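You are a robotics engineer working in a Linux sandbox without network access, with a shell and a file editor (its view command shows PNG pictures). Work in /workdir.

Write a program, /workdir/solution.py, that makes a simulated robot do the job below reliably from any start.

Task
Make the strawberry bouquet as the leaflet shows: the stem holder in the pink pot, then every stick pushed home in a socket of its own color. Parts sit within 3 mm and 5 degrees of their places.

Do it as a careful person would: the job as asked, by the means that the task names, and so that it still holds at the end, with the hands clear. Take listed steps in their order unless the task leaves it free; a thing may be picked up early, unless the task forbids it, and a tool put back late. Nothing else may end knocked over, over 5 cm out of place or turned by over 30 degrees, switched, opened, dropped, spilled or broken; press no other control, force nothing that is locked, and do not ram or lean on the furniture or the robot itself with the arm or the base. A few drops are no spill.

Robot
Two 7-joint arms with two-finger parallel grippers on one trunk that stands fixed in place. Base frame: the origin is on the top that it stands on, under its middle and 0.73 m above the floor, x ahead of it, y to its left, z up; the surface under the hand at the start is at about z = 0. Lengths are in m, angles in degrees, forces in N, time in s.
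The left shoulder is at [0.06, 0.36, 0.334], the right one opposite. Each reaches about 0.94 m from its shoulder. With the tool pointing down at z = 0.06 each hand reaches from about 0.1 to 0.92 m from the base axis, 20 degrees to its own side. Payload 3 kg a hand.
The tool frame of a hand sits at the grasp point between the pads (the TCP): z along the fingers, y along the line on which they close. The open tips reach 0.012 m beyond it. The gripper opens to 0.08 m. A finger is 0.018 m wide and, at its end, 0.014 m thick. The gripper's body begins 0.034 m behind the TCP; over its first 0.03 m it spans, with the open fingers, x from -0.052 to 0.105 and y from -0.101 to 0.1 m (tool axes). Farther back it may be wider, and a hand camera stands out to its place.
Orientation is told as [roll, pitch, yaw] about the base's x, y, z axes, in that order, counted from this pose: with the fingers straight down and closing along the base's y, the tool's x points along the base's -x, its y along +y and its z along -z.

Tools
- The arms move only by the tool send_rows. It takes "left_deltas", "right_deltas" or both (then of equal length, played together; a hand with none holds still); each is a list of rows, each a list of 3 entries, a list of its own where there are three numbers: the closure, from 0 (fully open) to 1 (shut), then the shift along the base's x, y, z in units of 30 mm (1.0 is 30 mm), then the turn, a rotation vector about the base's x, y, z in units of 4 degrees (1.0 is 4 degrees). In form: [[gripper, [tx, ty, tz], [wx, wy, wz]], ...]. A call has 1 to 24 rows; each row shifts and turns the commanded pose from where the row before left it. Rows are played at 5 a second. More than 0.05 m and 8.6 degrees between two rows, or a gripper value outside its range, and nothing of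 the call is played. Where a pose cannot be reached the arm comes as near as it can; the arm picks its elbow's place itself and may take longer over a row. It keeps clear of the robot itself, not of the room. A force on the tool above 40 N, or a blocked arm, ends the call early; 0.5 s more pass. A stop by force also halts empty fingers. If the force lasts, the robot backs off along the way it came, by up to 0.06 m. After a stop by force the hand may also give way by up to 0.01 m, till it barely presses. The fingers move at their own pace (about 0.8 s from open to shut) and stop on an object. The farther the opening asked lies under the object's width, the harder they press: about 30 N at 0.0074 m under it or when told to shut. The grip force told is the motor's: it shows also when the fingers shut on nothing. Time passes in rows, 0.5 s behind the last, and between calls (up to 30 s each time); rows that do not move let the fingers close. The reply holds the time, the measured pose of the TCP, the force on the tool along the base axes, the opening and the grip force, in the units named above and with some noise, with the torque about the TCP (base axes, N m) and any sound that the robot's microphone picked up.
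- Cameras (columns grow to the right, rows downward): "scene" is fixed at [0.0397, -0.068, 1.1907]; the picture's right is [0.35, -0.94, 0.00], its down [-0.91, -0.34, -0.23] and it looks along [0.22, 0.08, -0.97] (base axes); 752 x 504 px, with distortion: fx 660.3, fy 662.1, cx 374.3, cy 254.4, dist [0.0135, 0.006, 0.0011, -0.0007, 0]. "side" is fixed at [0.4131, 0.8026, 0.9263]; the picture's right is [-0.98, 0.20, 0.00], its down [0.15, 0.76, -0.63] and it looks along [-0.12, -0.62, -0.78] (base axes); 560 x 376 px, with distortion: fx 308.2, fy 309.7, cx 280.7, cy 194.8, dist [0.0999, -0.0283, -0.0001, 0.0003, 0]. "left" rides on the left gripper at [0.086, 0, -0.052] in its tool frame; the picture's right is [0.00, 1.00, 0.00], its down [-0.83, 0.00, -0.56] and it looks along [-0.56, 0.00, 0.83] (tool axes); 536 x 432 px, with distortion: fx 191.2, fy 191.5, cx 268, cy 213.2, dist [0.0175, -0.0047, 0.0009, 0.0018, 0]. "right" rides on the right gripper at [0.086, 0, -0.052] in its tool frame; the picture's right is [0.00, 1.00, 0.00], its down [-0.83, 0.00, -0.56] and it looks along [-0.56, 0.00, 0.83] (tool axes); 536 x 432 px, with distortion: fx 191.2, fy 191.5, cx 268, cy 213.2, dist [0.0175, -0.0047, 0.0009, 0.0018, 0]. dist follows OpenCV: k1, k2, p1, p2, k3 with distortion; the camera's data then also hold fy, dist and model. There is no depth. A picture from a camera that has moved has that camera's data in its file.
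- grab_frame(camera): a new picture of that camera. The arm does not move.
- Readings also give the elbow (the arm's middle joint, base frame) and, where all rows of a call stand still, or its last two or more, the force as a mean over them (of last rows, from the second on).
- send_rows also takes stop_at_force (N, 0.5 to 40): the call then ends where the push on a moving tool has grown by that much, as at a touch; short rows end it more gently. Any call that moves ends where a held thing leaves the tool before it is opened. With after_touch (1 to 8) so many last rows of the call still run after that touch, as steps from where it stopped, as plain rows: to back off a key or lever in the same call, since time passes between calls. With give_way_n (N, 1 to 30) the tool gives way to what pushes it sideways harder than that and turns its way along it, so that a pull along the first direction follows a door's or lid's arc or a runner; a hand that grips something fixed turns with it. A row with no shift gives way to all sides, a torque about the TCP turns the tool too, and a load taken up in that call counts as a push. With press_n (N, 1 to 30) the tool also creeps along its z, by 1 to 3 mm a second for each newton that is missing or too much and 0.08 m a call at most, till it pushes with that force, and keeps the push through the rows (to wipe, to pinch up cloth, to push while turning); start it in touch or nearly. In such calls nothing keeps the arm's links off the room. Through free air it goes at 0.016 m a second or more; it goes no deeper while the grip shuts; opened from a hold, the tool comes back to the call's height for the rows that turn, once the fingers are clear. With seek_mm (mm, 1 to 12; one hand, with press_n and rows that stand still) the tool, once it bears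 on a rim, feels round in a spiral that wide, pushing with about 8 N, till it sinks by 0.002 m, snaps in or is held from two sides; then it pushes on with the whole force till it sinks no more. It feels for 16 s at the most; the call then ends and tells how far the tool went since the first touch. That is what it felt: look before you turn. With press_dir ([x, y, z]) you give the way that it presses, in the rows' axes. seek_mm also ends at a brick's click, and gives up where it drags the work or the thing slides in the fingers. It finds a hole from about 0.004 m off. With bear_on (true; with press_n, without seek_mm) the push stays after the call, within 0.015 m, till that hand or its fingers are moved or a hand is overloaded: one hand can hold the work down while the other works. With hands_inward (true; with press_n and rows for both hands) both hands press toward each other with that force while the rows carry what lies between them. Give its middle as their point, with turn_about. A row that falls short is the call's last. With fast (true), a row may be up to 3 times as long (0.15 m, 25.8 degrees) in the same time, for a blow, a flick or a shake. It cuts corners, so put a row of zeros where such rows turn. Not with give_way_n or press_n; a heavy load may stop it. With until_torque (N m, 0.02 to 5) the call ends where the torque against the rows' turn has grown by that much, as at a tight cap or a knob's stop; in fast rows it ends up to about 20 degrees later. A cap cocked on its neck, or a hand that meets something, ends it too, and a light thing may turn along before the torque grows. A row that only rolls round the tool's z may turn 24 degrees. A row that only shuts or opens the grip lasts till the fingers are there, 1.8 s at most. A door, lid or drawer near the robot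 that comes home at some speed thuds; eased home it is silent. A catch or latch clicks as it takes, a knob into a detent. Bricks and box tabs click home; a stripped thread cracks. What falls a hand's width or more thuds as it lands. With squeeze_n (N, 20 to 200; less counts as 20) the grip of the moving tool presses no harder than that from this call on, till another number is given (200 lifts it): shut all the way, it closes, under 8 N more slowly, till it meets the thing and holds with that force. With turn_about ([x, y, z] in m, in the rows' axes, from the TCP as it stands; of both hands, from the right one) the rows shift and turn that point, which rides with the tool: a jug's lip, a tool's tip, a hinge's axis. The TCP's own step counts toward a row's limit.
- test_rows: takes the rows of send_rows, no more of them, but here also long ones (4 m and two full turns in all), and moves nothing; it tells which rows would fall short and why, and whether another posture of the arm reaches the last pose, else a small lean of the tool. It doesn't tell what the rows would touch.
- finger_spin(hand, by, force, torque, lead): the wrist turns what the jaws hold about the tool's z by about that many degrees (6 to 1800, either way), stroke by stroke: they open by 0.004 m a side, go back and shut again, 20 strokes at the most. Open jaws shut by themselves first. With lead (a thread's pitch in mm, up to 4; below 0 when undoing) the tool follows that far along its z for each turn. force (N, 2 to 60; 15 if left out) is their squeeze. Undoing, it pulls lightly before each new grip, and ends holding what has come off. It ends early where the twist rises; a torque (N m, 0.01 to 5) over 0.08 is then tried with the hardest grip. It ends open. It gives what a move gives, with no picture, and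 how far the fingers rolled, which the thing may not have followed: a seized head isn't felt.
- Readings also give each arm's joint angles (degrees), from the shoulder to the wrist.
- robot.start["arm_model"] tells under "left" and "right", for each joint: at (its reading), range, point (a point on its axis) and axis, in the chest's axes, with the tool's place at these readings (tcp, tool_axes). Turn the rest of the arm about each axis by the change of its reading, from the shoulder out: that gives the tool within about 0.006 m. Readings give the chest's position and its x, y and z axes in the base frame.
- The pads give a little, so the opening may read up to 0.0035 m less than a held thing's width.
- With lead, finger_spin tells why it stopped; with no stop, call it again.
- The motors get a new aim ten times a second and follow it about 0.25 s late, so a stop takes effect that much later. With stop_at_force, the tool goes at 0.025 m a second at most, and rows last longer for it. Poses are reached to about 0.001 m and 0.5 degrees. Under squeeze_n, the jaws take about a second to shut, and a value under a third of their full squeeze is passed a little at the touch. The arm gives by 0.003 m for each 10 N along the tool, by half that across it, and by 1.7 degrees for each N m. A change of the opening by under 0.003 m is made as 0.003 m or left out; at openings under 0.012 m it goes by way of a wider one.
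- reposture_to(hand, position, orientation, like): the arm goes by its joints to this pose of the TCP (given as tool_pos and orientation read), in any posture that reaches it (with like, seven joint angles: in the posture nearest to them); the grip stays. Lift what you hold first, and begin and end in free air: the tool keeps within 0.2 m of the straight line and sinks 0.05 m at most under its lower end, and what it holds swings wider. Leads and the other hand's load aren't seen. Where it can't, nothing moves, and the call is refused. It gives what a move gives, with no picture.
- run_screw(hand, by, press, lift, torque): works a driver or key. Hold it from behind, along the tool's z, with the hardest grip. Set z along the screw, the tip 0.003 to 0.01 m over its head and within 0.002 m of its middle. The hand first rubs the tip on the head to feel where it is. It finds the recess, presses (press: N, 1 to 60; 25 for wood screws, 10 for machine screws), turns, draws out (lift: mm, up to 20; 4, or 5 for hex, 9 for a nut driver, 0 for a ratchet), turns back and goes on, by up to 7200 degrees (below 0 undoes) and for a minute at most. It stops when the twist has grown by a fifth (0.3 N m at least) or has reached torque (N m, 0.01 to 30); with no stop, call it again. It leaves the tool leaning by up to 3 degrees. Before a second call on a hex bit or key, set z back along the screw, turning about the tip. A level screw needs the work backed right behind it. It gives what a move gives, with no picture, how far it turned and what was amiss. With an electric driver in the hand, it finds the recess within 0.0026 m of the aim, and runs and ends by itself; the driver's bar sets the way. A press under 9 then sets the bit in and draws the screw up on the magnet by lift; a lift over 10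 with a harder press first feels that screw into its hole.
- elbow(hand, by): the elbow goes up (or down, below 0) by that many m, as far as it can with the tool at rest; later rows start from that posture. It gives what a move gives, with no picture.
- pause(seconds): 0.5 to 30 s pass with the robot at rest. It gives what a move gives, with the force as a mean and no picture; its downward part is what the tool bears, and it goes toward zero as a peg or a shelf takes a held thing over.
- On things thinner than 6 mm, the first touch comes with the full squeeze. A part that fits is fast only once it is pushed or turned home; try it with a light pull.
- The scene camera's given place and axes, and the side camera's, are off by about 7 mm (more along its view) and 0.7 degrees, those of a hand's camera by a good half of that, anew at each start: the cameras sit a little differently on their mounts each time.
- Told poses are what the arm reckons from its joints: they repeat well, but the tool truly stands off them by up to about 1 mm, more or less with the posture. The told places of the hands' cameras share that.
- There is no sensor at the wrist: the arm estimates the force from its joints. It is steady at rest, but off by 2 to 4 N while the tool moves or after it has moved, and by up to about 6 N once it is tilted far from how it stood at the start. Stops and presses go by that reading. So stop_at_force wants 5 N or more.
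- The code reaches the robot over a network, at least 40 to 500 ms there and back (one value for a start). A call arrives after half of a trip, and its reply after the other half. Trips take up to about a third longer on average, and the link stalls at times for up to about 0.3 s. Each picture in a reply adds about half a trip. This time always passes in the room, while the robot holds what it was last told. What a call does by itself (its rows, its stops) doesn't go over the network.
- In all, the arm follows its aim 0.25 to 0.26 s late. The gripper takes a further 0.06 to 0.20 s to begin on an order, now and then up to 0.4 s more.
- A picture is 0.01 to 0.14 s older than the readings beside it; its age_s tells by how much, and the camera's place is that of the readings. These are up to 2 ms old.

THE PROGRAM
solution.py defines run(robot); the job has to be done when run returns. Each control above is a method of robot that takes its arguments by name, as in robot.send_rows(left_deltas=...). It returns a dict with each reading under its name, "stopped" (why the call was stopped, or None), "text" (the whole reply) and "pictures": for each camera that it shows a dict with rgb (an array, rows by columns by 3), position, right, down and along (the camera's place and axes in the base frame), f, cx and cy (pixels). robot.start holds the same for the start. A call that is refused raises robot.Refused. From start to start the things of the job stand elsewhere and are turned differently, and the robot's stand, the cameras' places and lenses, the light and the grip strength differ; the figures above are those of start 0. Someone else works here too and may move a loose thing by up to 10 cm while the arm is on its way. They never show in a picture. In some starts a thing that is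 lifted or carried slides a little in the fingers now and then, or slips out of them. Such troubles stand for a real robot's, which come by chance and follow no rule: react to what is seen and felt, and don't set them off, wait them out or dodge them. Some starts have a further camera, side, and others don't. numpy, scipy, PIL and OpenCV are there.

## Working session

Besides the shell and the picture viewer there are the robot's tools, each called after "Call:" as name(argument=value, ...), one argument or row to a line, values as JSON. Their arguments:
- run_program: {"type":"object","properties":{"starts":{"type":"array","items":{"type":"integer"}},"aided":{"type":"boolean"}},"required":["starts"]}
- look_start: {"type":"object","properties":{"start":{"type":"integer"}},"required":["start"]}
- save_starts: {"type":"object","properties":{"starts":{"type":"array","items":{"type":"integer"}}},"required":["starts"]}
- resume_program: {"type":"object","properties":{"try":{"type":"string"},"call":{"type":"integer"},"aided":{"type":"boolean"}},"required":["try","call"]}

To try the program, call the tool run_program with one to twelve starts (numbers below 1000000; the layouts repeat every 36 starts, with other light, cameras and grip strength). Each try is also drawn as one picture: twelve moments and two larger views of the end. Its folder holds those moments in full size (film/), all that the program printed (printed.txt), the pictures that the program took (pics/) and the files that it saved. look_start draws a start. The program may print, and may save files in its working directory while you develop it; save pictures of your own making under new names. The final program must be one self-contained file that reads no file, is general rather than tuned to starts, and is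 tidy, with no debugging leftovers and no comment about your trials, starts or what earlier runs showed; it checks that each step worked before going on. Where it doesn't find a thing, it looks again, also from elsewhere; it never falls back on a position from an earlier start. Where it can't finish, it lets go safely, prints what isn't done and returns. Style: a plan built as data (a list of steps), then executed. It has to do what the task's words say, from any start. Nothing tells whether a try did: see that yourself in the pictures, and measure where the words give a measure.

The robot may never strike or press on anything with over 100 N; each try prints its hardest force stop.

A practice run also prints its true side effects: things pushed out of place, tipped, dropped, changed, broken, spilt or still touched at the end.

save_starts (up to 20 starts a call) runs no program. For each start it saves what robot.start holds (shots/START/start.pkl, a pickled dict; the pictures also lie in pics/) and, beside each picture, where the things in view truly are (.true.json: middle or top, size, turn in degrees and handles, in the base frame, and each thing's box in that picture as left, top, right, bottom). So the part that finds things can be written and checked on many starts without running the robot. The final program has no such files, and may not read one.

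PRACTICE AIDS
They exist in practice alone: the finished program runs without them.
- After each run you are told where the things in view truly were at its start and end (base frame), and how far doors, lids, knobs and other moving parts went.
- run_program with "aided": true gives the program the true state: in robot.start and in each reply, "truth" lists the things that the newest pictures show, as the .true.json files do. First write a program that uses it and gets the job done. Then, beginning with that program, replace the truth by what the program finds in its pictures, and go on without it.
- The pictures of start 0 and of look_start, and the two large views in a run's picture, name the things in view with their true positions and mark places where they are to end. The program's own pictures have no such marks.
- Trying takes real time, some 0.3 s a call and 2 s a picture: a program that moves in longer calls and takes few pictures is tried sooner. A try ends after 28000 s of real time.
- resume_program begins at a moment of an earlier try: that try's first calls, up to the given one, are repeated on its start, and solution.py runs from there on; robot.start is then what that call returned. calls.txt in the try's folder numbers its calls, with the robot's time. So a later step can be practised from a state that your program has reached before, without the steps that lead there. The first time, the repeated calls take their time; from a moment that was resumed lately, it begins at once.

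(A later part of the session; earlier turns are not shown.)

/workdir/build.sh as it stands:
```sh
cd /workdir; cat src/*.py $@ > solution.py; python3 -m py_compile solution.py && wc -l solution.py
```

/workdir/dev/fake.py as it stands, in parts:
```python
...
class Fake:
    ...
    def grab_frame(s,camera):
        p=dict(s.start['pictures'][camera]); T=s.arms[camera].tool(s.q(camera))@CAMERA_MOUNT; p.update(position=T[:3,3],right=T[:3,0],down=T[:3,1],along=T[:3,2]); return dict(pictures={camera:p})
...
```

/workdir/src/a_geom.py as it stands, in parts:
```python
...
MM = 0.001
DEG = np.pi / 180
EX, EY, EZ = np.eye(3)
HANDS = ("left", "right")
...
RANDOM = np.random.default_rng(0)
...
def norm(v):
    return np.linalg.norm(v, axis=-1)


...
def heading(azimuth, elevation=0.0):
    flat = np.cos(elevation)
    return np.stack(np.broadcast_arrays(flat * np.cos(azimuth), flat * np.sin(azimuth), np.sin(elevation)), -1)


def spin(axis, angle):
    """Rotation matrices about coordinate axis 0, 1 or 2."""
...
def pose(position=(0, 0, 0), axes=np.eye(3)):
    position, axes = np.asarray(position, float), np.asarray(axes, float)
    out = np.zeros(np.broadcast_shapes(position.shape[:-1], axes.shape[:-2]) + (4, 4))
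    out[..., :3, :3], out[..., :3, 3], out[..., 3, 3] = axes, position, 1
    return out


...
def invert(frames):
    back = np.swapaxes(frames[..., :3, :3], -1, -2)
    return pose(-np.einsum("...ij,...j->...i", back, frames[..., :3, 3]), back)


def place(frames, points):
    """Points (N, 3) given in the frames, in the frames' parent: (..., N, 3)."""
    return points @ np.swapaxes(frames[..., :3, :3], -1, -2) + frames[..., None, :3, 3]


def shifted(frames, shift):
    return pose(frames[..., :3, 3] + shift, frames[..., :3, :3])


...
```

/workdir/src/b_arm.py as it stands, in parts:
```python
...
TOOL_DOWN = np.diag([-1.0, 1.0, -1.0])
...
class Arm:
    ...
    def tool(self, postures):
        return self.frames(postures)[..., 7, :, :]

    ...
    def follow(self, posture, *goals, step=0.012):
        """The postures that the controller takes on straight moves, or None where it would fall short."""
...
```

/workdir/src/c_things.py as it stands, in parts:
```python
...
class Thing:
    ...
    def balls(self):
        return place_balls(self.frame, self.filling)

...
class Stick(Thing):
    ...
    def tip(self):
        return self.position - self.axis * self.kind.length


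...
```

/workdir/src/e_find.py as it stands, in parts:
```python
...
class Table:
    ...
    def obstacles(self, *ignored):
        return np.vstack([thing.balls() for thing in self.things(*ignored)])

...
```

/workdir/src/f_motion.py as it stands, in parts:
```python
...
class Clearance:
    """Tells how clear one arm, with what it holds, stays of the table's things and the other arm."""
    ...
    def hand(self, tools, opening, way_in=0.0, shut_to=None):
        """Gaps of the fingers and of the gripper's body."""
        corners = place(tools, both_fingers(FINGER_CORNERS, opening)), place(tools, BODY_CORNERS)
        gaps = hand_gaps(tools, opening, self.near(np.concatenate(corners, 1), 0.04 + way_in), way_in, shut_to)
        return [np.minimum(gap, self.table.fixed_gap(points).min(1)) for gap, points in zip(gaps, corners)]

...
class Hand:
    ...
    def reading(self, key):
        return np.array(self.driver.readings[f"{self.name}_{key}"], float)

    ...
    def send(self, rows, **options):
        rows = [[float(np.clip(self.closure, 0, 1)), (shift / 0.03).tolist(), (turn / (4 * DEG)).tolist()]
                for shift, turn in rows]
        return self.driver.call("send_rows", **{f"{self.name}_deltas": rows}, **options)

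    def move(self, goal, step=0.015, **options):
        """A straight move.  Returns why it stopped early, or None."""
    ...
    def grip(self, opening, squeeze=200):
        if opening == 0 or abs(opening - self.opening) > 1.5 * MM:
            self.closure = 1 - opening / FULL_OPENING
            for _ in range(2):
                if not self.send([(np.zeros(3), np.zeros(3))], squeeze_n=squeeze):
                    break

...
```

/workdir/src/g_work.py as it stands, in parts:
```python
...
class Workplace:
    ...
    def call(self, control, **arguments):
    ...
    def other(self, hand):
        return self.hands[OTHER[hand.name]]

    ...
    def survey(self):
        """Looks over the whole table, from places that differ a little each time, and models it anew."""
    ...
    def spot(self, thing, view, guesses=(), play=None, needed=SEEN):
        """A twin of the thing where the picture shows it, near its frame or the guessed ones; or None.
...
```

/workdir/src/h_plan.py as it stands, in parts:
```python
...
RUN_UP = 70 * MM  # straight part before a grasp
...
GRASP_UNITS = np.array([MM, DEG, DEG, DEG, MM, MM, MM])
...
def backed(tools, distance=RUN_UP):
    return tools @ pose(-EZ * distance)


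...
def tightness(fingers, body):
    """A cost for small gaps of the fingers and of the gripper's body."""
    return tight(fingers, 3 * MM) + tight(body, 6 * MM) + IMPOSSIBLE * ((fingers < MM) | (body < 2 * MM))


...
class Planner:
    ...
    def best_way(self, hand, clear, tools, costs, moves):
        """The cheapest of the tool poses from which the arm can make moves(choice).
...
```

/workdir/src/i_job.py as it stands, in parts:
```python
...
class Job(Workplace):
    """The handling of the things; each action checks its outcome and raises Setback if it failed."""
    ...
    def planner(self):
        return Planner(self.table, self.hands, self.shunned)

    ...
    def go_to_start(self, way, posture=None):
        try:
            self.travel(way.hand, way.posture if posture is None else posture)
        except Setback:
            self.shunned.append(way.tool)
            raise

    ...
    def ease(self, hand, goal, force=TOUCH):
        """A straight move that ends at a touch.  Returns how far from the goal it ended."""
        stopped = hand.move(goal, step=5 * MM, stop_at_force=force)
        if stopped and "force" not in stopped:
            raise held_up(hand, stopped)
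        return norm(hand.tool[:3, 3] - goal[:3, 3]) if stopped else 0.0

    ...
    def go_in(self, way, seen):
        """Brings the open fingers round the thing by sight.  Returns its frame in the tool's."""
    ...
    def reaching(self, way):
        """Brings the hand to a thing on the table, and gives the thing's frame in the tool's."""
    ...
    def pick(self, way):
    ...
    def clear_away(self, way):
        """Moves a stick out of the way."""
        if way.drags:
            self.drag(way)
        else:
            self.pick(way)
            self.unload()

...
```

```bash
cd /workdir && awk '/^def run\(robot\)/{c++} c>=2' runs/040_start193/solution.py | head -70; tail -75 runs/040_start193/solution.py | head -22; cat src/h_plan.py | sed -n 1,330p
```

```text
def run(robot):
    try: os.close(os.open('/tmp/exp_lock', os.O_CREAT | os.O_EXCL)); variant = 'head'
    except OSError: variant = 'head2'
    job = Job(robot); job.survey(); print('variant', variant)
    stick = min(job.table.sticks, key=lambda s: norm(s.position - [.352, .268, .092]))
    rack = _rack_of(job, stick)
    way = job.planner.pick(stick, lambda hand, g: 50.0 * (hand.name == 'right')); hand = way.hand
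    def F(tag): print(tag, hand.tool[:3, 3].round(4), hand.reading('force'), hand.opening, job.other(hand).reading('force'))
    def look(tag):
        r = robot.grab_frame(camera=hand.name); c = [x for x in r['truth'] if x['name'].startswith('pink straw') and norm(np.array(x['centre'][:2]) - hand.tool[:2, 3]) < .03]
        print(tag, [(x['centre'], x.get('tilt')) for x in c], 'others', [x['centre'] for x in r['truth'] if x['name'].startswith('pink straw') and x['centre'][2] > .05 and x not in c][:2])
    w = _steady(job, rack, way); o = w.hand; print('steady', w.tool[:3, 3].round(3), w.tool[:3, 2].round(2), w.cost)
    o.grip(0, 20); job.go_to_start(w); print(job.ease(o, shifted(w.tool, EZ * 3 * MM)))
    print(o.send([(np.zeros(3), np.zeros(3))] * 8, press_n=25, press_dir=[0, 0, -1], bear_on=True)); F('press')
    hand.grip(way.grasp.opening); job.go_to_start(way)
    job.go_in(way, job.spot(stick, job.look(hand))); F('in')
    hand.grip(0, 20 if variant == 'head' else 30); F('shut')
    for n in range(10):
        print(hand.send([(EZ * 1 * MM, np.zeros(3))] * 4 + [(np.zeros(3), np.zeros(3))] * 2)); F('pull%d' % n)
        if n % 3 == 0: look('pull')
    look('end')
    step for kind in KINDS
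    for step in [Step("make_room", kind, 1, tries=5)] + [Step("plant_stick", kind, count + 1) for count in range(kind.count)]]
SURVEYS = 45
KNOCKS = 4  # after so many the table is not as it was understood, and the work is given up


def work_through(job, tries):
    """Carries out the steps that are due.  Tells whether there was any."""
    busy = False
    for step in PLAN:
        while step.due(job.table) and tries[step] < step.tries:
            tries[step] += 1
            busy = True
            try:
                step.carry_out(job)
                break
            except Detour as detour:
                print(f"Another way is needed: {detour}.")
    return busy


def run(robot):
# ---------------------------------------------------------------------------- ways to do things

RUN_UP = 70 * MM  # straight part before a grasp
BACK_OFF = 38 * MM  # straight part after letting go
STAGING = 12 * MM  # height of a stick's tip over its socket where the straight part begins
LIFT = 0.11
NUDGES = (1.5 * MM, 4 * MM, 8 * MM)  # how far a thing may push its neighbours on its way out; the least that will do
RELEASE = 7 * MM  # how far each finger moves to let go in free air
PLANTING_ANGLES = np.arange(-30, 61, 10) * DEG
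ELBOW_ROOM, POLE_ROOM, LEAFLET_ROOM = 0.385, 0.255, 0.07  # how far from a shoulder, and so on, the pot should stand
POT_PLAY = 43 * MM  # how far the pot may be shifted for that
HAND_OVER_COST = 3.0
HIDDEN_COST = 1.5  # of a socket that the hand's camera will not see
BRUSHING_COST = 6.0  # of a way that planted sticks have to yield to
IMPOSSIBLE = 100.0  # a cost from which on a way is not taken
# A grasp is set by: distance below the head, angle of the tip from the fingers toward the camera, roll round the
# stick, skew of the pads, how far the fingers stop short, how far they stand aside, and their play on either side.
GRASP_UNITS = np.array([MM, DEG, DEG, DEG, MM, MM, MM])
HEAD_LIMITS = np.array([[0, -115, -360, -65, 0, -3, 3.5], [0, 115, 360, 65, 7, 3, 8]]) * GRASP_UNITS
SHAFT_LIMITS = np.array([[32, -150, -360, -15, 0, -5, 4.5], [140, 150, 360, 15, 9, 5, 9]]) * GRASP_UNITS


@dataclass(eq=False)
class Grasps:
    """Tool poses in a thing's frame, one or a stack of them."""
    tool: np.ndarray
    width: np.ndarray
    opening: np.ndarray
    cost: np.ndarray
    settings: np.ndarray

    def __getitem__(self, index):
        return Grasps(*(column[index] for column in vars(self).values()))

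    def __add__(self, more):
        return Grasps(*map(np.concatenate, zip(vars(self).values(), vars(more).values())))

    @property
    def on_head(self):
        return self.settings[..., 0] == 0


@dataclass(eq=False)
class Way:
    """A tool pose that a hand can get to on a straight line from a posture."""
    hand: Hand
    tool: np.ndarray
    posture: np.ndarray
    cost: float
    choice: int
    thing: Thing = None
    grasp: Grasps = None
    exit: list = None
    socket: int = None
    drags: bool = False  # the thing stays on the table

    def shift_for(self, seen):
        """How far the grasp has to shift to meet the thing where it is seen."""
        return (seen.frame @ self.grasp.tool)[:3, 3] - self.tool[:3, 3]

    def suits(self, seen):
        return norm(self.shift_for(seen)) < 9 * MM and angle_between(seen.axis, self.thing.axis) < 9 * DEG


def stick_grasps(kind, settings):
    on_head = settings[:, :1] == 0
    settings = np.where(on_head, np.clip(settings, *HEAD_LIMITS), np.clip(settings, *SHAFT_LIMITS))
    below, angle, roll, skew, short, aside, play = settings.T
    on_head = on_head[:, 0]
    np.minimum(below, kind.length - 5 * MM, out=below)
    if kind.flat:
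        roll[on_head] = np.round(roll[on_head] / (np.pi / 2)) * np.pi / 2
        skew[on_head & (np.abs(np.sin(roll)) < 0.5)] = 0
    tools = pose(np.outer(-below, EZ), spin(2, roll) @ spin(1, -angle) @ TOOL_DOWN @ spin(2, skew))
    points = place(invert(tools[on_head]), HEART if kind.flat else BERRY)
    touching = [side * points[..., 1:2] > (side * points[..., 1:2]).max(1, keepdims=True) - MM for side in (1, -1)]
    one, two = ((points * near).sum(1) / near.sum(1) for near in touching)
    middle, width = np.zeros((len(tools), 3)), np.full(len(tools), 2 * SHAFT_RADIUS)
    middle[on_head], width[on_head] = (one + two) / 2, np.ptp(points[..., 1], axis=1)
    cost = ((below - 42 * MM) / 0.04) ** 2 + ((np.abs(angle) - np.pi / 2) / 0.7) ** 2 + (skew / 0.2) ** 2 + 0.3 * (angle < 0)
    cost[on_head] = (angle_between(one - two, EY) / 0.25) ** 4 + np.abs(skew[on_head]) + (skew[on_head] / 0.6) ** 4
    cost += tight(10 * MM - short + 2 * MM * on_head, 3 * MM) + tight(play - np.abs(aside), 3 * MM) + (aside / 0.008) ** 2
    return Grasps(tools @ pose(middle + np.outer(aside, EY) - np.outer(short, EZ)), width, width + 2 * play, cost, settings)


def rolls_of(kind, step):
    """The turns about its shaft that leave a stick looking the same."""
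    return np.arange(0, 360, 180 if kind.flat else step) * DEG


def head_grasps(kind, rolls=None, plays=(5 * MM, 8 * MM)):
    rolls = rolls_of(kind, 15) if rolls is None else rolls
    return stick_grasps(kind, grid([0], PLANTING_ANGLES, rolls, [0], [4 * MM], [0], plays))


def shaft_grasps(kind):
    return stick_grasps(kind, grid(np.arange(40, kind.length / MM - 8, 15), [-110, -90, -70, 70, 90, 110],
                                   np.arange(0, 360, 15), [0], [2], [0], [9]) * GRASP_UNITS)


def holder_grasps():
    """From above, by the middle socket."""
    turns = np.arange(0, 360, 7.5) * DEG
    return Grasps(pose(EZ * 47 * MM, spin(2, turns) @ TOOL_DOWN), *np.outer([16 * MM, 32 * MM, 0], np.ones(len(turns))),
                  np.zeros((len(turns), 7)))


def wall_grasps():
    """From above, with the pot's wall between the pads."""
    turns, sides = grid(np.arange(0, 360, 15), [0, 180]).T * DEG
    tools = pose(axes=spin(2, turns)) @ pose(np.array([0, 61, 66]) * MM, spin(0, -10 * DEG) @ spin(2, sides) @ TOOL_DOWN)
    return Grasps(tools, *np.outer([7 * MM, 26 * MM, 0], np.ones(len(tools))), np.zeros((len(tools), 7)))


def clear_of(thing, grasps):
    """Those of the grasps whose open hand comes in without touching the thing."""
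    fingers, body = hand_gaps(grasps.tool, grasps.opening, thing.filling, RUN_UP)
    return grasps[(fingers > 0.5 * MM) & (body > 3 * MM)]


def backed(tools, distance=RUN_UP):
    return tools @ pose(-EZ * distance)


def along_path(path, step):
    return np.vstack([np.linspace(a, b, int(norm(b - a) / step) + 2) for a, b in zip([np.zeros(3)] + path, path)])


def tight(gap, scale):
    return 3 * np.minimum(np.exp(np.minimum(-gap / scale, 3)), 2 + np.abs(gap) / scale * 0.5)


def tightness(fingers, body):
    """A cost for small gaps of the fingers and of the gripper's body."""
    return tight(fingers, 3 * MM) + tight(body, 6 * MM) + IMPOSSIBLE * ((fingers < MM) | (body < 2 * MM))


def cost_of(way):
    return way.cost if way else IMPOSSIBLE


def cheapest(ways):
    return min(ways, key=cost_of, default=None)


def thinned(costs):
    """The possible choices, cheapest first, and ever fewer of the dearer ones."""
    order = np.argsort(costs)[:(costs < IMPOSSIBLE).sum()]
    ranks = np.unique((1.02 ** np.arange(400) - 1) // 0.02).astype(int)
    return order[ranks[ranks < len(order)]]


def clear_paths(thing, others, paths, nudge):
    """Those of the paths (lists of shifts) on which the thing moves none of the others by more than the nudge."""
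    own = thing.balls()
    near = [some[norm(some[:, :3] - thing.position) < 0.25] for some in (other.balls() for other in others)]
    trees = [(cKDTree(some[:, :3]), np.append(some[:, 3], 0)) for some in near if len(some)]

    def gap(shifts, tree, radii):
        distance, index = tree.query(own[:, :3] + shifts[:, None], distance_upper_bound=0.06)
        return (distance - radii[index] - own[:, 3]).min()

    allowed = [min(gap(np.zeros((1, 3)), *tree), MM) - nudge for tree in trees]
    return (path for path in paths if all(gap(along_path(path, 2 * MM), *tree) > least for tree, least in zip(trees, allowed)))


def bearings(thing, turns):
    """Level directions, in degrees from that of a lying stick."""
    ahead = unit(across(thing.axis, EZ)) if thing.kind else thing.frame[:3, 0]
    return spin(2, np.array(turns) * DEG) @ ahead


def exits(thing, others, nudge):
    """A few paths that take the thing out of its place."""
    if thing.rack:
        return [[EZ * LIFT]]
    paths = [[EZ * LIFT]] + [[(way + EZ * rise) * length, way * length + EZ * LIFT] for length in (0.02, 0.045, 0.08)
                             for rise in (1, 0.15) for way in bearings(thing, (0, 90, -90, 180, 45, -45, 135, -135))]
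    return list(itertools.islice(clear_paths(thing, others, paths, nudge), 4))


def fingertip_holds(stick):
    """Grasps that only rest the ends of both fingers on a lying stick's head."""
    height, opening = np.array((7, 6) if stick.kind.flat else (16, 24)) * MM
    turns, leans = grid(np.arange(0, 360, 15), np.arange(-30, 31, 10)).T * DEG
    tools = pose(stick.position + EZ * height, spin(2, turns) @ spin(1, leans) @ TOOL_DOWN)
    lowest_edge = np.outer(-np.sign(tools[:, 2, 0].round(2)) * FINGER_BOXES[0, 1], EX) + EZ * FINGER_BOXES[0, 5]
    opening = np.full(len(tools), opening)
    return Grasps(invert(stick.frame) @ tools @ pose(-lowest_edge), opening, opening, 2 * np.abs(leans),
                  np.zeros((len(tools), 7)))


def anyhow(hand, grasps):
    return 0.0


def for_laying_down(hand, grasps):
    """Only a stick that is held from its side can be laid down."""
    return IMPOSSIBLE * (np.abs(np.abs(grasps.settings[:, 1]) - np.pi / 2) > 50 * DEG)


class Planner:
    """Looks for ways on the model of the table, with the idle arm at rest."""

    def __init__(self, table, hands, shunned, nudge=NUDGES[0]):
        self.table, self.hands, self.shunned, self.nudge = table, hands, shunned, nudge

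    def among(self, sticks):
        """A planner for the same table with just these sticks on it."""
        table = copy.copy(self.table)
        table.sticks = sticks
        return Planner(table, self.hands, self.shunned, self.nudge)

    def without(self, *gone):
        return self.among([stick for stick in self.table.sticks if stick not in gone])

    def clearance(self, hand, things, held=None):
        idle = self.hands[OTHER[hand.name]].arm
        return Clearance(hand.arm, self.table, things, 0.05, idle.balls(rest_posture(idle), 0.05), held)

    def clearances(self, things):
        """The clearance of each hand's arm, and that of a gripper on its own."""
        return ({hand: self.clearance(hand, things) for hand in self.hands.values()},
                Clearance(None, self.table, things, 0, np.vstack([hand.arm.foot for hand in self.hands.values()])))

    def best_way(self, hand, clear, tools, costs, moves):
        """The cheapest of the tool poses from which the arm can make moves(choice).

        These are lists of poses; the first list leads, backwards, to where the approach begins.
        """
        for tool in self.shunned:
            costs = costs + 5 * np.exp(-(norm(tools[:, :3, 3] - tool[:3, 3]) / 0.015) ** 2
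                                       - ((tools[:, :3, :3] - tool[:3, :3]) ** 2).sum((1, 2)) / 0.4)
        order, best = thinned(costs), None
        for batch in np.array_split(order, len(order) // 30 + 1):
            if len(batch) == 0 or costs[batch[0]] + 0.3 > cost_of(best):
                break
            index, postures, strain = clear.postures_for(tools[batch])
            totals = costs[batch[index]] + 0.6 * strain
            for i in np.argsort(totals)[:40]:
                choice = batch[index[i]]
                if totals[i] > cost_of(best):
                    break
                trails = [hand.arm.follow(postures[i], *move, step=0.02) for move in moves(choice)]
                if trails and all(trail is not None for trail in trails) and clear.links(np.vstack(trails)).min() > -3 * MM:
                    best = Way(hand, tools[choice], trails[0][-1], totals[i], choice)
        return best

    def pick(self, thing, going_on):
        """The best way to pick the thing up, or None.  going_on(hand, grasps) is the cost of what follows."""
        paths = exits(thing, self.table.things(thing), self.nudge)
        if not paths:
            return None
        clear, room = self.clearances(self.table.obstacles(thing))

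        def rated(grasps):
            grasps = clear_of(thing, grasps[(thing.frame @ grasps.tool)[:, 2, 2] < -0.25])
            tools = thing.frame @ grasps.tool
            gaps = room.hand(tools, grasps.opening, RUN_UP, grasps.width)
            return replace(grasps, cost=grasps.cost + 0.7 * (1 + tools[:, 2, 2]) + tightness(*gaps))

        def best_of(grasps):
            tools = thing.frame @ grasps.tool

            @cache
            def exit_for(choice):
                return next((path for path in paths if tightness(*room.hand(
                    shifted(tools[choice], along_path(path, 8 * MM)), grasps.width[choice])).max() < IMPOSSIBLE), None)

            def moves(choice):
                path = exit_for(choice)
                return [[backed(tools[choice])], shifted(tools[choice], np.array(path))] if path else []

            way = cheapest([self.best_way(hand, clear[hand], tools, grasps.cost + going_on(hand, grasps), moves)
                            for hand in clear])
            return way and replace(way, thing=thing, grasp=grasps[way.choice], exit=exit_for(way.choice))

        if not thing.kind:
            return best_of(rated(holder_grasps()))
        grasps = rated(head_grasps(thing.kind) + shaft_grasps(thing.kind))
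        found = best_of(grasps)
        if found and found.grasp.cost < 2.5:
            return found
        for limits in (HEAD_LIMITS, SHAFT_LIMITS):
            some = rated(stick_grasps(thing.kind, self.grasps_from_above(thing, limits, 1500)))
            for spread in (0.4, 0.25, 0.15, 0.1):
                luck = RANDOM.gumbel(0, 8 * spread, len(some.cost))
                seeds = np.repeat(some.settings[np.argsort(some.cost % IMPOSSIBLE - luck)[:80]], 6, 0)
                noise = RANDOM.normal(0, spread, seeds.shape) * [30, 20, 20, 30, 5, 5, 4] * GRASP_UNITS
                some += rated(stick_grasps(thing.kind, seeds + noise * (limits[0] < limits[1])))
            grasps += some
        return best_of(grasps)

    def slide(self, thing, grasps, costs, shift):
        """The best way to shift the thing along the table with one of the grasps, or None."""
        clear, room = self.clearances(self.table.obstacles(thing))
        tools = thing.frame @ grasps.tool
        ends = shifted(tools, shift)
        costs = costs + np.max([tightness(*room.hand(shifted(tools, step), grasps.opening, RUN_UP))
                                for step in along_path([shift], 0.015)], 0)
        way = cheapest([self.best_way(hand, clear[hand], tools, costs, lambda choice: (
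            [backed(tools[choice])], [ends[choice], backed(ends[choice])])) for hand in clear])
        return way and replace(way, thing=thing, grasp=grasps[way.choice], exit=[shift], drags=True)

    def drag(self, stick, going_on):
        """The best way to press on a lying stick's head and slide it to where it is easier to pick up, or None."""
        if not stick.kind or stick.standing:
            return None
        grasps, ways = fingertip_holds(stick), []
        paths = [[way * length] for length in (0.04, 0.08, 0.12) for way in bearings(stick, np.arange(0, 360, 22.5))]
        for (shift,) in clear_paths(stick, self.table.things(stick), paths, self.nudge):
            would_roll = (np.abs((stick.frame @ grasps.tool)[:, :3, 1] @ unit(shift)) < 0.85) & (not stick.kind.flat)
            way = self.slide(stick, grasps, grasps.cost + 30 * norm(shift) + IMPOSSIBLE * would_roll, shift)
            if way and way.cost < cost_of(cheapest(ways)):
                way.cost += cost_of(self.without(stick).pick(stick.at(shifted(stick.frame, shift)), going_on))
                ways.append(way)
        return cheapest([way for way in ways if way.cost < IMPOSSIBLE])

    def near_pot(self, stick):
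        return norm(stick.balls()[:, :2] - self.table.pot.position[:2]).min() < 0.19

    def later(self, stick, kinds, going_on):
        """The cost of picking the stick up when it is the last of its kind, and the bouquet has these kinds."""
        staying = [other for other in self.table.sticks if KINDS.index(other.kind) > KINDS.index(stick.kind)]
        return cost_of(self.among(staying + self.table.bouquet(kinds)).pick(stick, going_on))

    def most_pressing(self, things, going_on):
        """The way to pick one of the things that is easy now, or that will only get harder; or None."""
        def rank(way):
            stick = way.thing
```

```bash
cd /workdir && grep -n "def _steady" -B12 -A22 runs/040_start193/solution.py; sed -n '/^class Hand/,/^class /p' src/f_motion.py; sed -n 50,80p src/g_work.py; grep -n "class Rack\|def rack_at\|RACK_HOLES" -A3 src/c_things.py src/e_find.py | head -60
```

```text
2619-            break
2620-    job.let_go()
2621-    if not checked:
2622-        print("Not done: the last look over the bouquet.")
2623-    if not job.table.seated:
2624-        print("Not done: the stem holder is not in the pot.")
2625-    for kind in KINDS:
2626-        if job.table.free_sockets(kind):
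2627-            print(f"Not done: {len(job.table.free_sockets(kind))} of the sockets for a {kind.name} are empty.")
2628-
2629-import os
2630-def _rack_of(job, stick): return min(job.table.racks, key=lambda r: norm(r.position - stick.position))
2631:def _steady(job, rack, way, count=4000):
2632-    puller = way.hand; hand = job.other(puller); uniform = RANDOM.uniform
2633-    reach = rack.solids[0].points.max(0) - [0.015, 0.015, -0.012]
2634-    spots = place(rack.frame, uniform(reach * [-1, -1, 1], reach, (count, 3)))
2635-    turns = uniform(0, 7, count)
2636-    tools = pose(spots, spin(2, turns) @ spin(1, uniform(-0.8, 0.8, count)) @ TOOL_DOWN)
2637-    trail = puller.arm.follow(way.posture, way.tool, shifted(way.tool, EZ * 0.05), step=0.035)
2638-    own = np.vstack([puller.arm.balls(q, 0.05) for q in trail])
2639-    clear = Clearance(hand.arm, job.table, job.table.obstacles(rack), 0, own)
2640-    f, b = clear.hand(tools, 0, RUN_UP)
2641-    costs = tightness(f - 5 * MM, b - 5 * MM) + 30 * norm(spots - way.thing.tip) + 3 * (1 + tools[:, 2, 2])
2642-    return job.planner.best_way(hand, clear, tools, costs, lambda c: [[backed(tools[c])]])
2643-def run(robot):
2644-    try: os.close(os.open('/tmp/exp_lock', os.O_CREAT | os.O_EXCL)); variant = 'head'
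2645-    except OSError: variant = 'head2'
2646-    job = Job(robot); job.survey(); print('variant', variant)
2647-    stick = min(job.table.sticks, key=lambda s: norm(s.position - [.352, .268, .092]))
2648-    rack = _rack_of(job, stick)
2649-    way = job.planner.pick(stick, lambda hand, g: 50.0 * (hand.name == 'right')); hand = way.hand
2650-    def F(tag): print(tag, hand.tool[:3, 3].round(4), hand.reading('force'), hand.opening, job.other(hand).reading('force'))
2651-    def look(tag):
2652-        r = robot.grab_frame(camera=hand.name); c = [x for x in r['truth'] if x['name'].startswith('pink straw') and norm(np.array(x['centre'][:2]) - hand.tool[:2, 3]) < .03]
2653-        print(tag, [(x['centre'], x.get('tilt')) for x in c], 'others', [x['centre'] for x in r['truth'] if x['name'].startswith('pink straw') and x['centre'][2] > .05 and x not in c][:2])
class Hand:
    """One arm of the robot: its pose, its grip and its camera."""

    def __init__(self, driver, name):
        self.driver, self.name = driver, name
        self.arm = Arm(name, driver.robot.start)
        self.closure = 1 - self.opening / FULL_OPENING
        self.held = None  # the thing in the fingers, with its frame in the tool's
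        self.width = 0  # the opening at the time; it narrows as a berry slides out
        self.measured = self.confirmed = 0  # how often it was measured, and how often in a row it was found where it was

    def reading(self, key):
        return np.array(self.driver.readings[f"{self.name}_{key}"], float)

    @property
    def tool(self):
        turn = Rotation.from_euler("xyz", self.reading("orientation"), degrees=True)
        return pose(self.reading("tool_pos"), turn.as_matrix() @ TOOL_DOWN)

    @property
    def posture(self):
        return self.reading("joint angles") * DEG * self.arm.sense

    @property
    def opening(self):
        return float(self.reading("opening"))

    @property
    def on_head(self):
        return self.opening > 4 * SHAFT_RADIUS

    @property
    def load(self):
        """The held thing, in the base frame."""
        return self.held.at(self.tool @ self.held.frame)

    def take(self, thing, frame):
        """Notes that the fingers have closed on the thing, which has this frame in the tool's."""
        self.held, self.confirmed, self.width = gripped(thing, frame), -1, self.opening

    def balls(self):
        own = self.arm.balls(self.posture, self.opening)
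        return own if self.held is None else np.vstack([own, self.load.balls()])

    def send(self, rows, **options):
        rows = [[float(np.clip(self.closure, 0, 1)), (shift / 0.03).tolist(), (turn / (4 * DEG)).tolist()]
                for shift, turn in rows]
        return self.driver.call("send_rows", **{f"{self.name}_deltas": rows}, **options)

    def move(self, goal, step=0.015, **options):
        """A straight move.  Returns why it stopped early, or None."""
        shift, turn = offset(self.tool, goal)
        count = int(np.ceil(max(norm(shift) / step, norm(turn) / (5 * DEG), 1)))
        for first in range(0, count, 24):
            stopped = self.send([(shift / count, turn / count)] * min(24, count - first), **options)
            if stopped:
                return stopped
        return "refused: out of reach" if norm(self.tool[:3, 3] - goal[:3, 3]) > 9 * MM else None

    def grip(self, opening, squeeze=200):
        if opening == 0 or abs(opening - self.opening) > 1.5 * MM:
            self.closure = 1 - opening / FULL_OPENING
            for _ in range(2):
                if not self.send([(np.zeros(3), np.zeros(3))], squeeze_n=squeeze):
                    break

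    def swing(self, posture):
        """An even move of the joints, in parts short enough to stay near a straight line."""
        start = self.posture
        for parts in range(1, 12):
            steps = np.linspace(start, posture, 8 * parts + 1)
            points = self.arm.tool(steps)[:, :3, 3]
            arcs = np.array([points[8 * i:8 * i + 9] for i in range(parts)])
            bulge = norm(arcs - np.linspace(arcs[:, 0], arcs[:, -1], 9, axis=1)).max()
            dip = (arcs[:, [0, -1], 2].min(1) - arcs[..., 2].min(1)).max()
            if bulge < 0.08 and dip < 0.025 and np.abs(posture - start).max() < parts * 100 * DEG:
                break
        return next(filter(None, map(self.reposture, steps[8::8])), None)

    def reposture(self, target, halvings=3):
        """One move by the joints, made in halves if the robot refuses to swing its load that far at once."""
        tool = self.arm.tool(target)
        turn = Rotation.from_matrix(tool[:3, :3] @ TOOL_DOWN).as_euler("xyz", degrees=True)
        stopped = self.driver.call("reposture_to", hand=self.name, position=tool[:3, 3].tolist(),
                                   orientation=turn.tolist(), like=(target / DEG * self.arm.sense).tolist())
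        if stopped and stopped.startswith("refused") and self.held and halvings:
            return self.reposture((self.posture + target) / 2, halvings - 1) or self.reposture(target, halvings - 1)
        return stopped or ("the arm took another posture" if self.arm.apart(self.posture, target) > 0.05 else None)


class Workplace:
    """The robot, together with what it knows of the table."""

    def __init__(self, robot):
        self.robot, self.readings, self.knocks = robot, robot.start, 0
        self.hands = {name: Hand(self, name) for name in HANDS}
        self.cameras = {name: Camera() for name in HANDS}
        self.table = Table(*green_extent([View(picture, Camera()) for picture in robot.start["pictures"].values()]))

    def call(self, control, **arguments):
        try:
            self.readings = getattr(self.robot, control)(**arguments)
        except self.robot.Refused as refusal:
            return f"refused: {refusal}"
        for hand in self.hands.values():
            if hand.held and (hand.opening < EMPTY
                              or f"({hand.name} hand): the held thing left" in str(self.readings["stopped"])):
                hand.held, hand.closure = None, 1 - hand.opening / FULL_OPENING
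                raise Setback(f"the {hand.name} hand has lost its load")
        return self.readings["stopped"]

    def other(self, hand):
        return self.hands[OTHER[hand.name]]

    def clearance(self, hand, things=None):
        return Clearance(hand.arm, self.table, self.table.obstacles() if things is None else things, hand.opening,
                         self.other(hand).balls(), hand.held and hand.held.balls())

    def travel(self, hand, posture, things=None):
        if hand.arm.apart(hand.posture, posture) < 8 * MM:
            return
src/c_things.py:64:RACK_HOLES = ((2, 4), (3, 3))
src/c_things.py-65-RACK_PITCH, RACK_FLOOR, RACK_PLAY = 60 * MM, 6 * MM, 2 * DEG
src/c_things.py-66-LEAFLET_WIDTH, LEAFLET_FOOT, LEAFLET_TOP = 0.422, np.array([0, 0, 0.0046]), np.array([0.1417, 0, 0.25])
src/c_things.py-67-
--
src/e_find.py:141:    for holes in RACK_HOLES:
src/e_find.py-142-        def block(x, y):
src/e_find.py-143-            beyond = np.maximum(np.abs(x) - holes[0] * RACK_PITCH / 2, np.abs(y) - holes[1] * RACK_PITCH / 2)
src/e_find.py-144-            return beyond < 0, (beyond > 0) & (beyond < 0.02)
--
src/e_find.py:222:        for rack, holes in zip(self.table.racks, RACK_HOLES):
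src/e_find.py-223-            feet = grid(*[(np.arange(count) - (count - 1) / 2) * RACK_PITCH for count in holes], [RACK_FLOOR])
src/e_find.py-224-            guesses += [Stick(kind, rack.frame @ pose(foot + EZ * kind.length), rack)
src/e_find.py-225-                        for foot in feet for kind in KINDS]
```

```bash
cd /workdir && rm -f /tmp/exp_lock && cat > dev/x_wedge.py <<'E'

import os
def _steady(job, rack, way, count=6000):
    puller = way.hand; hand = job.other(puller); uniform = RANDOM.uniform
    reach = rack.solids[0].points.max(0) - [0.015, 0.015, -0.012]
    spots = place(rack.frame, uniform(reach * [-1, -1, 1], reach, (count, 3)))
    tools = pose(spots, spin(2, uniform(0, 7, count)) @ spin(1, uniform(-0.8, 0.8, count)) @ TOOL_DOWN)
    trail = puller.arm.follow(way.posture, way.tool, shifted(way.tool, EZ * 0.05), step=0.035)
    own = np.vstack([puller.arm.balls(q, 0.03) for q in trail])
    clear = Clearance(hand.arm, job.table, job.table.obstacles(rack), 0, own)
    f, b = clear.hand(tools, 0, RUN_UP)
    half = rack.solids[0].points.max(0)[:2]; a = place(invert(rack.frame), spots)[:, :2]; s = place(invert(rack.frame), way.thing.tip[None])[0, :2]
    lever = np.minimum((half + a) / (half + s), (half - a) / (half - s)).min(1)
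    costs = tightness(f - 3 * MM, b - 3 * MM) + 10 * (1 - lever) + 3 * (1 + tools[:, 2, 2])
    w = job.planner.best_way(hand, clear, tools, costs, lambda c: [[backed(tools[c])]])
    if w: w.lever = lever[w.choice]
    return w
def run(robot):
    try: os.close(os.open('/tmp/exp_lock', os.O_CREAT | os.O_EXCL)); variant = 'rock'
    except OSError: variant = 'twist'
    job = Job(robot); job.survey(); print('variant', variant)
    near = lambda p: min(job.table.sticks, key=lambda s: norm(s.position - p))
    job.clear_away(job.planner.pick(near([.331, .209, .092]), for_laying_down))
    stick = near([.352, .268, .092])
    rack = min(job.table.racks, key=lambda r: norm(r.position - stick.position))
    found = []
    for name in HANDS:
        for k in range(6):
            d = heading(k * 60 * DEG)
            way = job.planner.pick(stick, lambda hand, g: 200.0 * (hand.name != name) + 200 * g.on_head + 60 * g.settings[:, 0] + 200 * ((stick.frame @ g.tool)[:, :3, 2] @ d < .7))
            w = way and _steady(job, rack, way)
            if w: found.append((way.cost + w.cost, way, w))
    _, way, w = min(found, key=lambda x: x[0]); hand, o = way.hand, w.hand
    print(len(found), hand.name, (way.grasp.settings / GRASP_UNITS).round(), way.tool[:3, 2].round(2), 'steady', w.tool[:3, 3].round(3), w.tool[:3, 2].round(2), round(w.cost, 1), round(w.lever, 2))
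    def F(tag, r=None): print(tag, (hand.tool[:3, 3] * 1e3).round(1), hand.reading('force'), round(hand.opening * 1e3, 1), '|', (o.tool[2, 3] * 1e3).round(1), o.reading('force')[2], (r or '')[:60])
    def look(tag):
        r = robot.grab_frame(camera=hand.name); c = [x for x in r['truth'] if x['name'].startswith('pink straw') and norm(np.array(x['centre'][:2]) - hand.tool[:2, 3]) < .04]
        print(tag, [(x['centre'], x.get('tilt')) for x in c], 'others', [x['centre'] for x in r['truth'] if x['name'].startswith('pink straw') and x['centre'][2] > .05 and x not in c][:2])
    o.grip(0, 20); job.go_to_start(w); job.ease(o, shifted(w.tool, EZ * 3 * MM))
    o.send([(np.zeros(3), np.zeros(3))] * 6, press_n=15, press_dir=[0, 0, -1])
    hand.grip(way.grasp.opening); job.go_to_start(way)
    job.go_in(way, job.spot(stick, job.look(hand))); F('in')
    hand.grip(0, 30); F('shut')
    Z = np.zeros(3); about = (stick.tip + EZ * .015 - hand.tool[:3, 3]).tolist()
    def pull(tag, n):
        for i in range(n):
            r = hand.send([(EZ * MM, Z)] * 3 + [(Z, Z)] * 2); F(tag + str(i), r)
            if r or hand.reading('force')[2] < -22 or o.reading('force')[2] > 33: break
        look(tag)
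    pull('pull', 9)
    for k in range(4):
        ax = EZ * 3 if variant == 'twist' else [EX, EY][k % 2]
        r = hand.send([(Z, ax * DEG)] * 3 + [(Z, -ax * DEG)] * 6 + [(Z, ax * DEG)] * 3 + [(Z, Z)] * 2, turn_about=about); F(variant, r)
        pull('more', 2)
E
bash build.sh dev/x_wedge.py
```

```text
2722 solution.py
```

Call:
run_program(
  starts=[13,193],
  aided=true,
)

```text
start 13: the program ran to its end; ended at 198 s after 126 calls; force stops 1, the hardest at 40 N; side effects: posy pink2 is still touched; picture: runs/047_start13/film.png
truly, at the start (base frame, m): pink pot middle [0.331, -0.04, 0.038], turned -90.0 degrees; stem holder middle [0.449, 0.11, 0.028], turned -90.0 degrees; gold strawberry skewer middle [0.334, -0.297, 0.077], turned 119.0 degrees; white strawberry skewer middle [0.208, -0.195, 0.022], turned 32.0 degrees; white strawberry skewer middle [0.275, -0.295, 0.077], turned 16.0 degrees; white strawberry skewer middle [0.275, -0.355, 0.077], turned -63.0 degrees; white strawberry skewer middle [0.309, -0.188, 0.026], turned 173.0 degrees; pink strawberry skewer middle [0.27, 0.329, 0.063], turned -114.0 degrees; pink strawberry skewer middle [0.27, 0.269, 0.063], turned -98.0 degrees; pink strawberry skewer middle [0.27, 0.21, 0.063], turned 148.0 degrees; pink strawberry skewer middle [0.22, 0.11, 0.023], turned -105.0 degrees; pink strawberry skewer middle [0.465, 0.386, 0.023], turned 92.0 degrees; pink strawberry skewer middle [0.351, 0.267, 0.064], turned 40.0 degrees; pink strawberry skewer middle [0.331, 0.209, 0.063], turned -84.0 degrees; pink strawberry skewer middle [0.354, 0.084, 0.021], turned 145.0 degrees; chocolate heart pick middle [0.333, -0.354, 0.084], turned 90.0 degrees
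truly, at the end (base frame, m): pink pot middle [0.331, -0.04, 0.038], turned -90.0 degrees; stem holder middle [0.449, 0.11, 0.028], turned -90.0 degrees; gold strawberry skewer middle [0.334, -0.297, 0.077], turned 119.0 degrees; white strawberry skewer middle [0.275, -0.295, 0.077], turned 16.0 degrees; white strawberry skewer middle [0.275, -0.355, 0.077], turned -63.0 degrees; white strawberry skewer middle [0.309, -0.188, 0.026], turned 173.0 degrees; pink strawberry skewer middle [0.239, 0.32, 0.063], turned -123.0 degrees; pink strawberry skewer middle [0.241, 0.263, 0.063], turned -98.0 degrees; pink strawberry skewer middle [0.249, 0.204, 0.063], turned 160.0 degrees; pink strawberry skewer middle [0.22, 0.109, 0.023], turned -108.0 degrees; pink strawberry skewer middle [0.465, 0.386, 0.023], turned 92.0 degrees; pink strawberry skewer middle [0.324, 0.264, 0.063], turned 43.0 degrees; pink strawberry skewer middle [0.442, -0.369, 0.012], turned 26.0 degrees; pink strawberry skewer middle [0.354, 0.084, 0.023], turned 146.0 degrees; chocolate heart pick middle [0.333, -0.354, 0.084], turned 90.0 degrees; chocolate heart pick middle [0.47, -0.185, 0.006], turned 153.0 degrees
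variant rock
3 left [ 40. -70. 345.   0.   2.   0.   9.] [-0.89 -0.3  -0.35] steady [0.285 0.172 0.042] [ 0.1   0.33 -0.94] 7.9 0.35
in [353.7 268.9  52.6] [ 0.9 -1.3 -1.2] 22.4 | 44.7 15.6 
shut [355.3 269.6  53.4] [2.2 1.2 7. ] 3.6 | 44.6 -0.8 
pull0 [354.3 269.3  55.7] [-0.9 -2.5 -1.1] 0.0 | 44.7 -1.0 stopped in row 5 (left hand): the held thing left the tool; 
pull [([0.338, 0.264, 0.063], 1)] others [[0.254, 0.325, 0.063], [0.257, 0.265, 0.063]]
rock [354.1 269.3  55.7] [ 2.  -2.  -0.1] 0.0 | 44.7 -0.6 
more0 [354.1 269.4  58. ] [ 1.4 -2.  -0.4] 0.0 | 44.7 -0.7 
more1 [354.1 269.1  61.4] [ 1.3 -2.2 -0.3] 0.0 | 44.7 -0.6 
more [([0.337, 0.264, 0.063], 1)] others [[0.253, 0.324, 0.063], [0.256, 0.265, 0.063]]
rock [354.1 269.4  61.4] [ 0.3 -1.7 -0.2] 0.0 | 44.7 -1.0 
more0 [354.2 269.5  64.6] [ 1.2 -1.3 -1. ] 0.0 | 44.7 -0.9 
more1 [354.4 269.5  67.4] [ 0.  -2.  -0.3] 0.0 | 44.7 -1.5 
more [([0.332, 0.261, 0.063], 0)] others [[0.247, 0.321, 0.063], [0.25, 0.262, 0.063]]
rock [354.2 269.7  67.7] [-1.1 -1.5 -0.8] 0.0 | 44.7 -1.8 
more0 [354.5 269.9  70.7] [-0.6 -1.4 -0.8] 0.0 | 44.7 -1.9 
more1 [354.4 269.7  73.8] [ 0.2 -1.1 -1.4] 0.0 | 44.7 -1.6 
more [([0.33, 0.261, 0.063], 0)] others [[0.246, 0.321, 0.063], [0.248, 0.261, 0.063]]
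rock [353.8 269.   73.5] [-0.1 -1.8 -0.1] 0.0 | 44.7 -1.8 
more0 [354.7 269.3  76.8] [ 0.7 -2.1 -1.3] 0.0 | 44.7 -1.1 
more1 [354.5 269.5  79.3] [ 0.  -0.9 -1. ] 0.0 | 44.8 -0.8 
more [([0.324, 0.264, 0.063], 0)] others [[0.239, 0.32, 0.063], [0.241, 0.263, 0.063]]

start 193: the program ran to its end; ended at 241 s after 129 calls; force stops 2, the hardest at 40 N; side effects: posy pink5 is still touched; picture: runs/047_start193/film.png
truly, at the start (base frame, m): pink pot middle [0.331, -0.04, 0.038], turned -90.0 degrees; stem holder middle [0.449, 0.11, 0.028], turned -90.0 degrees; gold strawberry skewer middle [0.334, -0.297, 0.077], turned 119.0 degrees; white strawberry skewer middle [0.208, -0.195, 0.022], turned 32.0 degrees; white strawberry skewer middle [0.275, -0.295, 0.077], turned 16.0 degrees; white strawberry skewer middle [0.275, -0.355, 0.077], turned -63.0 degrees; white strawberry skewer middle [0.309, -0.188, 0.026], turned 173.0 degrees; pink strawberry skewer middle [0.27, 0.329, 0.063], turned -114.0 degrees; pink strawberry skewer middle [0.27, 0.269, 0.063], turned -98.0 degrees; pink strawberry skewer middle [0.27, 0.21, 0.063], turned 148.0 degrees; pink strawberry skewer middle [0.22, 0.11, 0.023], turned -105.0 degrees; pink strawberry skewer middle [0.465, 0.386, 0.023], turned 92.0 degrees; pink strawberry skewer middle [0.351, 0.267, 0.064], turned 40.0 degrees; pink strawberry skewer middle [0.331, 0.209, 0.063], turned -84.0 degrees; pink strawberry skewer middle [0.354, 0.084, 0.021], turned 145.0 degrees; chocolate heart pick middle [0.333, -0.354, 0.084], turned 90.0 degrees
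truly, at the end (base frame, m): pink pot middle [0.331, -0.04, 0.038], turned -90.0 degrees; stem holder middle [0.449, 0.11, 0.028], turned -90.0 degrees; gold strawberry skewer middle [0.334, -0.297, 0.077], turned 119.0 degrees; white strawberry skewer middle [0.208, -0.195, 0.022], turned 32.0 degrees; white strawberry skewer middle [0.275, -0.295, 0.077], turned 16.0 degrees; white strawberry skewer middle [0.275, -0.355, 0.077], turned -63.0 degrees; white strawberry skewer middle [0.309, -0.188, 0.026], turned 173.0 degrees; pink strawberry skewer middle [0.292, 0.343, 0.063], turned -157.0 degrees; pink strawberry skewer middle [0.281, 0.284, 0.063], turned -109.0 degrees; pink strawberry skewer middle [0.271, 0.228, 0.063], turned -135.0 degrees; pink strawberry skewer middle [0.22, 0.11, 0.023], turned -105.0 degrees; pink strawberry skewer middle [0.465, 0.386, 0.023], turned 92.0 degrees; pink strawberry skewer middle [0.361, 0.269, 0.102], turned 47.0 degrees; pink strawberry skewer middle [0.351, -0.451, 0.012], turned 90.0 degrees; pink strawberry skewer middle [0.356, 0.081, 0.023], turned 147.0 degrees; chocolate heart pick middle [0.333, -0.354, 0.084], turned 90.0 degrees
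variant twist
4 left [ 40. -70. 345.   0.   2.   0.   9.] [-0.9  -0.22 -0.37] steady [0.306 0.176 0.042] [ 0.09  0.48 -0.87] 8.0 0.43
in [355.3 264.9  54.9] [-3.  -0.6  2.9] 21.6 | 45.4 22.4 
shut [356.5 266.6  54.5] [-4.  -5.6  5.1] 6.7 | 45.8 -0.5 
pull0 [356.1 267.1  57.3] [1.1 1.7 0.8] 6.7 | 46.3 1.4 
pull1 [356.1 266.5  59.4] [-1.8 -0.5 -2.6] 6.4 | 47.6 5.3 
pull2 [355.5 266.1  62. ] [-4.4 -4.  -5.8] 6.4 | 49.5 7.1 
pull3 [355.7 266.5  64.4] [-3.1 -2.9 -3.2] 6.4 | 50.9 5.8 
pull4 [355.3 264.4  65.8] [-1.4 -0.9 -0.2] 5.9 | 52.3 0.9 stopped in row 5 (right hand): the force on the tool passed 
pull [([0.357, 0.264, 0.073], 5)] others [[0.277, 0.336, 0.066], [0.269, 0.278, 0.065]]
twist [355.4 264.9  66. ] [-2.8  0.5  2.6] 0.0 | 51.8 0.5 stopped in row 14 (left hand): the held thing left the tool;
more0 [355.3 265.1  68.4] [-2.3  1.1 -3.7] 0.0 | 51.8 1.0 
more1 [355.  265.4  71.7] [-1.  -0.4  3.8] 0.0 | 51.8 -0.7 
more [([0.361, 0.269, 0.084], 64)] others [[0.292, 0.343, 0.063], [0.281, 0.284, 0.063]]
twist [355.5 264.9  71.9] [0.  0.5 2.3] 0.0 | 51.8 -0.7 
more0 [355.5 264.9  74.6] [ 0.1 -0.5  1.9] 0.0 | 51.8 -0.7 
more1 [355.2 264.6  77.7] [-0.6 -0.2  2.1] 0.0 | 51.8 -0.6 
more [([0.362, 0.269, 0.09], 64)] others [[0.292, 0.343, 0.063], [0.281, 0.284, 0.063]]
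twist [355.6 265.3  78.4] [-1.9 -0.4  5.3] 0.0 | 51.8 -0.6 
more0 [355.7 265.3  80.9] [-1.5 -0.2  4.1] 0.0 | 51.8 -0.7 
more1 [355.6 265.3  83.6] [-0.8  0.6  4.7] 0.0 | 51.8 -0.6 
more [([0.362, 0.269, 0.096], 64)] others [[0.292, 0.343, 0.063], [0.281, 0.284, 0.063]]
twist [355.4 265.2  84.1] [-1.  -0.4  2.8] 0.0 | 51.8 -0.5 
more0 [355.4 265.1  87.2] [-1.8 -0.3  2.1] 0.0 | 51.8 -0.6 
more1 [355.3 265.1  89.5] [-1.6 -0.3  2.2] 0.0 | 51.8 -0.5 
more [([0.361, 0.269, 0.102], 64)] others [[0.292, 0.343, 0.063], [0.281, 0.284, 0.063]]
```

```bash
cd /workdir && rm -f /tmp/exp_lock && cat > dev/x_wedge2.py <<'E'

import os
def run(robot):
    try: os.close(os.open('/tmp/exp_lock', os.O_CREAT | os.O_EXCL)); variant = 'head'
    except OSError: variant = 'shaft'
    job = Job(robot); job.survey(); print('variant', variant)
    stick = min(job.table.sticks, key=lambda s: norm(s.position - [.352, .268, .092]))
    way = job.planner.pick(stick, (lambda hand, g: 200 * g.on_head + 200 * (hand.name != 'left')) if variant == 'shaft' else (lambda hand, g: 200 * ~g.on_head + 10 * np.abs(g.settings[:, 1])))
    hand = way.hand
    print(hand.name, (way.grasp.settings / GRASP_UNITS).round(), way.tool[:3, 2].round(2))
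    def look(tag, why=None):
        r = robot.grab_frame(camera='scene'); t = r['truth'] + robot.grab_frame(camera=hand.name)['truth']
        P = {tuple(x['centre']): x.get('tilt') for x in t if x['name'].startswith('pink straw') and x['centre'][2] > .05}
        c = sorted(P, key=lambda p: norm(np.array(p[:2]) - hand.tool[:2, 3]))
        print(tag, (hand.tool[:3, 3] * 1e3).round(), hand.reading('force'), round(hand.opening * 1e3, 1), *[f"{[round(v * 1e3) for v in p]}{P[p]}" for p in c[:3]], (why or '')[30:70])
    with job.reaching(way) as frame:
        pass
    if variant == 'shaft': hand.move(hand.tool @ pose(EZ * 3 * MM))
    look('in'); hand.grip(0, 20 if variant == 'head' else 30); look('shut')
    Z = np.zeros(3)
    look('up', hand.send([(EZ * 2 * MM, Z)] * 5))
    job.call('pause', seconds=30); look('wait')
    about = (stick.tip + EZ * .025 - hand.tool[:3, 3]).tolist()
    for name, ax in (('rockY', EY), ('rockX', EX), ('twist', EZ * 2), ('rockY', EY * 2)):
        for k in range(2):
            look(name, hand.send(([(Z, ax * 2 * DEG)] * 2 + [(Z, -ax * 2 * DEG)] * 4 + [(Z, ax * 2 * DEG)] * 2) * 3, turn_about=about))
E
bash build.sh dev/x_wedge2.py
```

```text
2694 solution.py
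```

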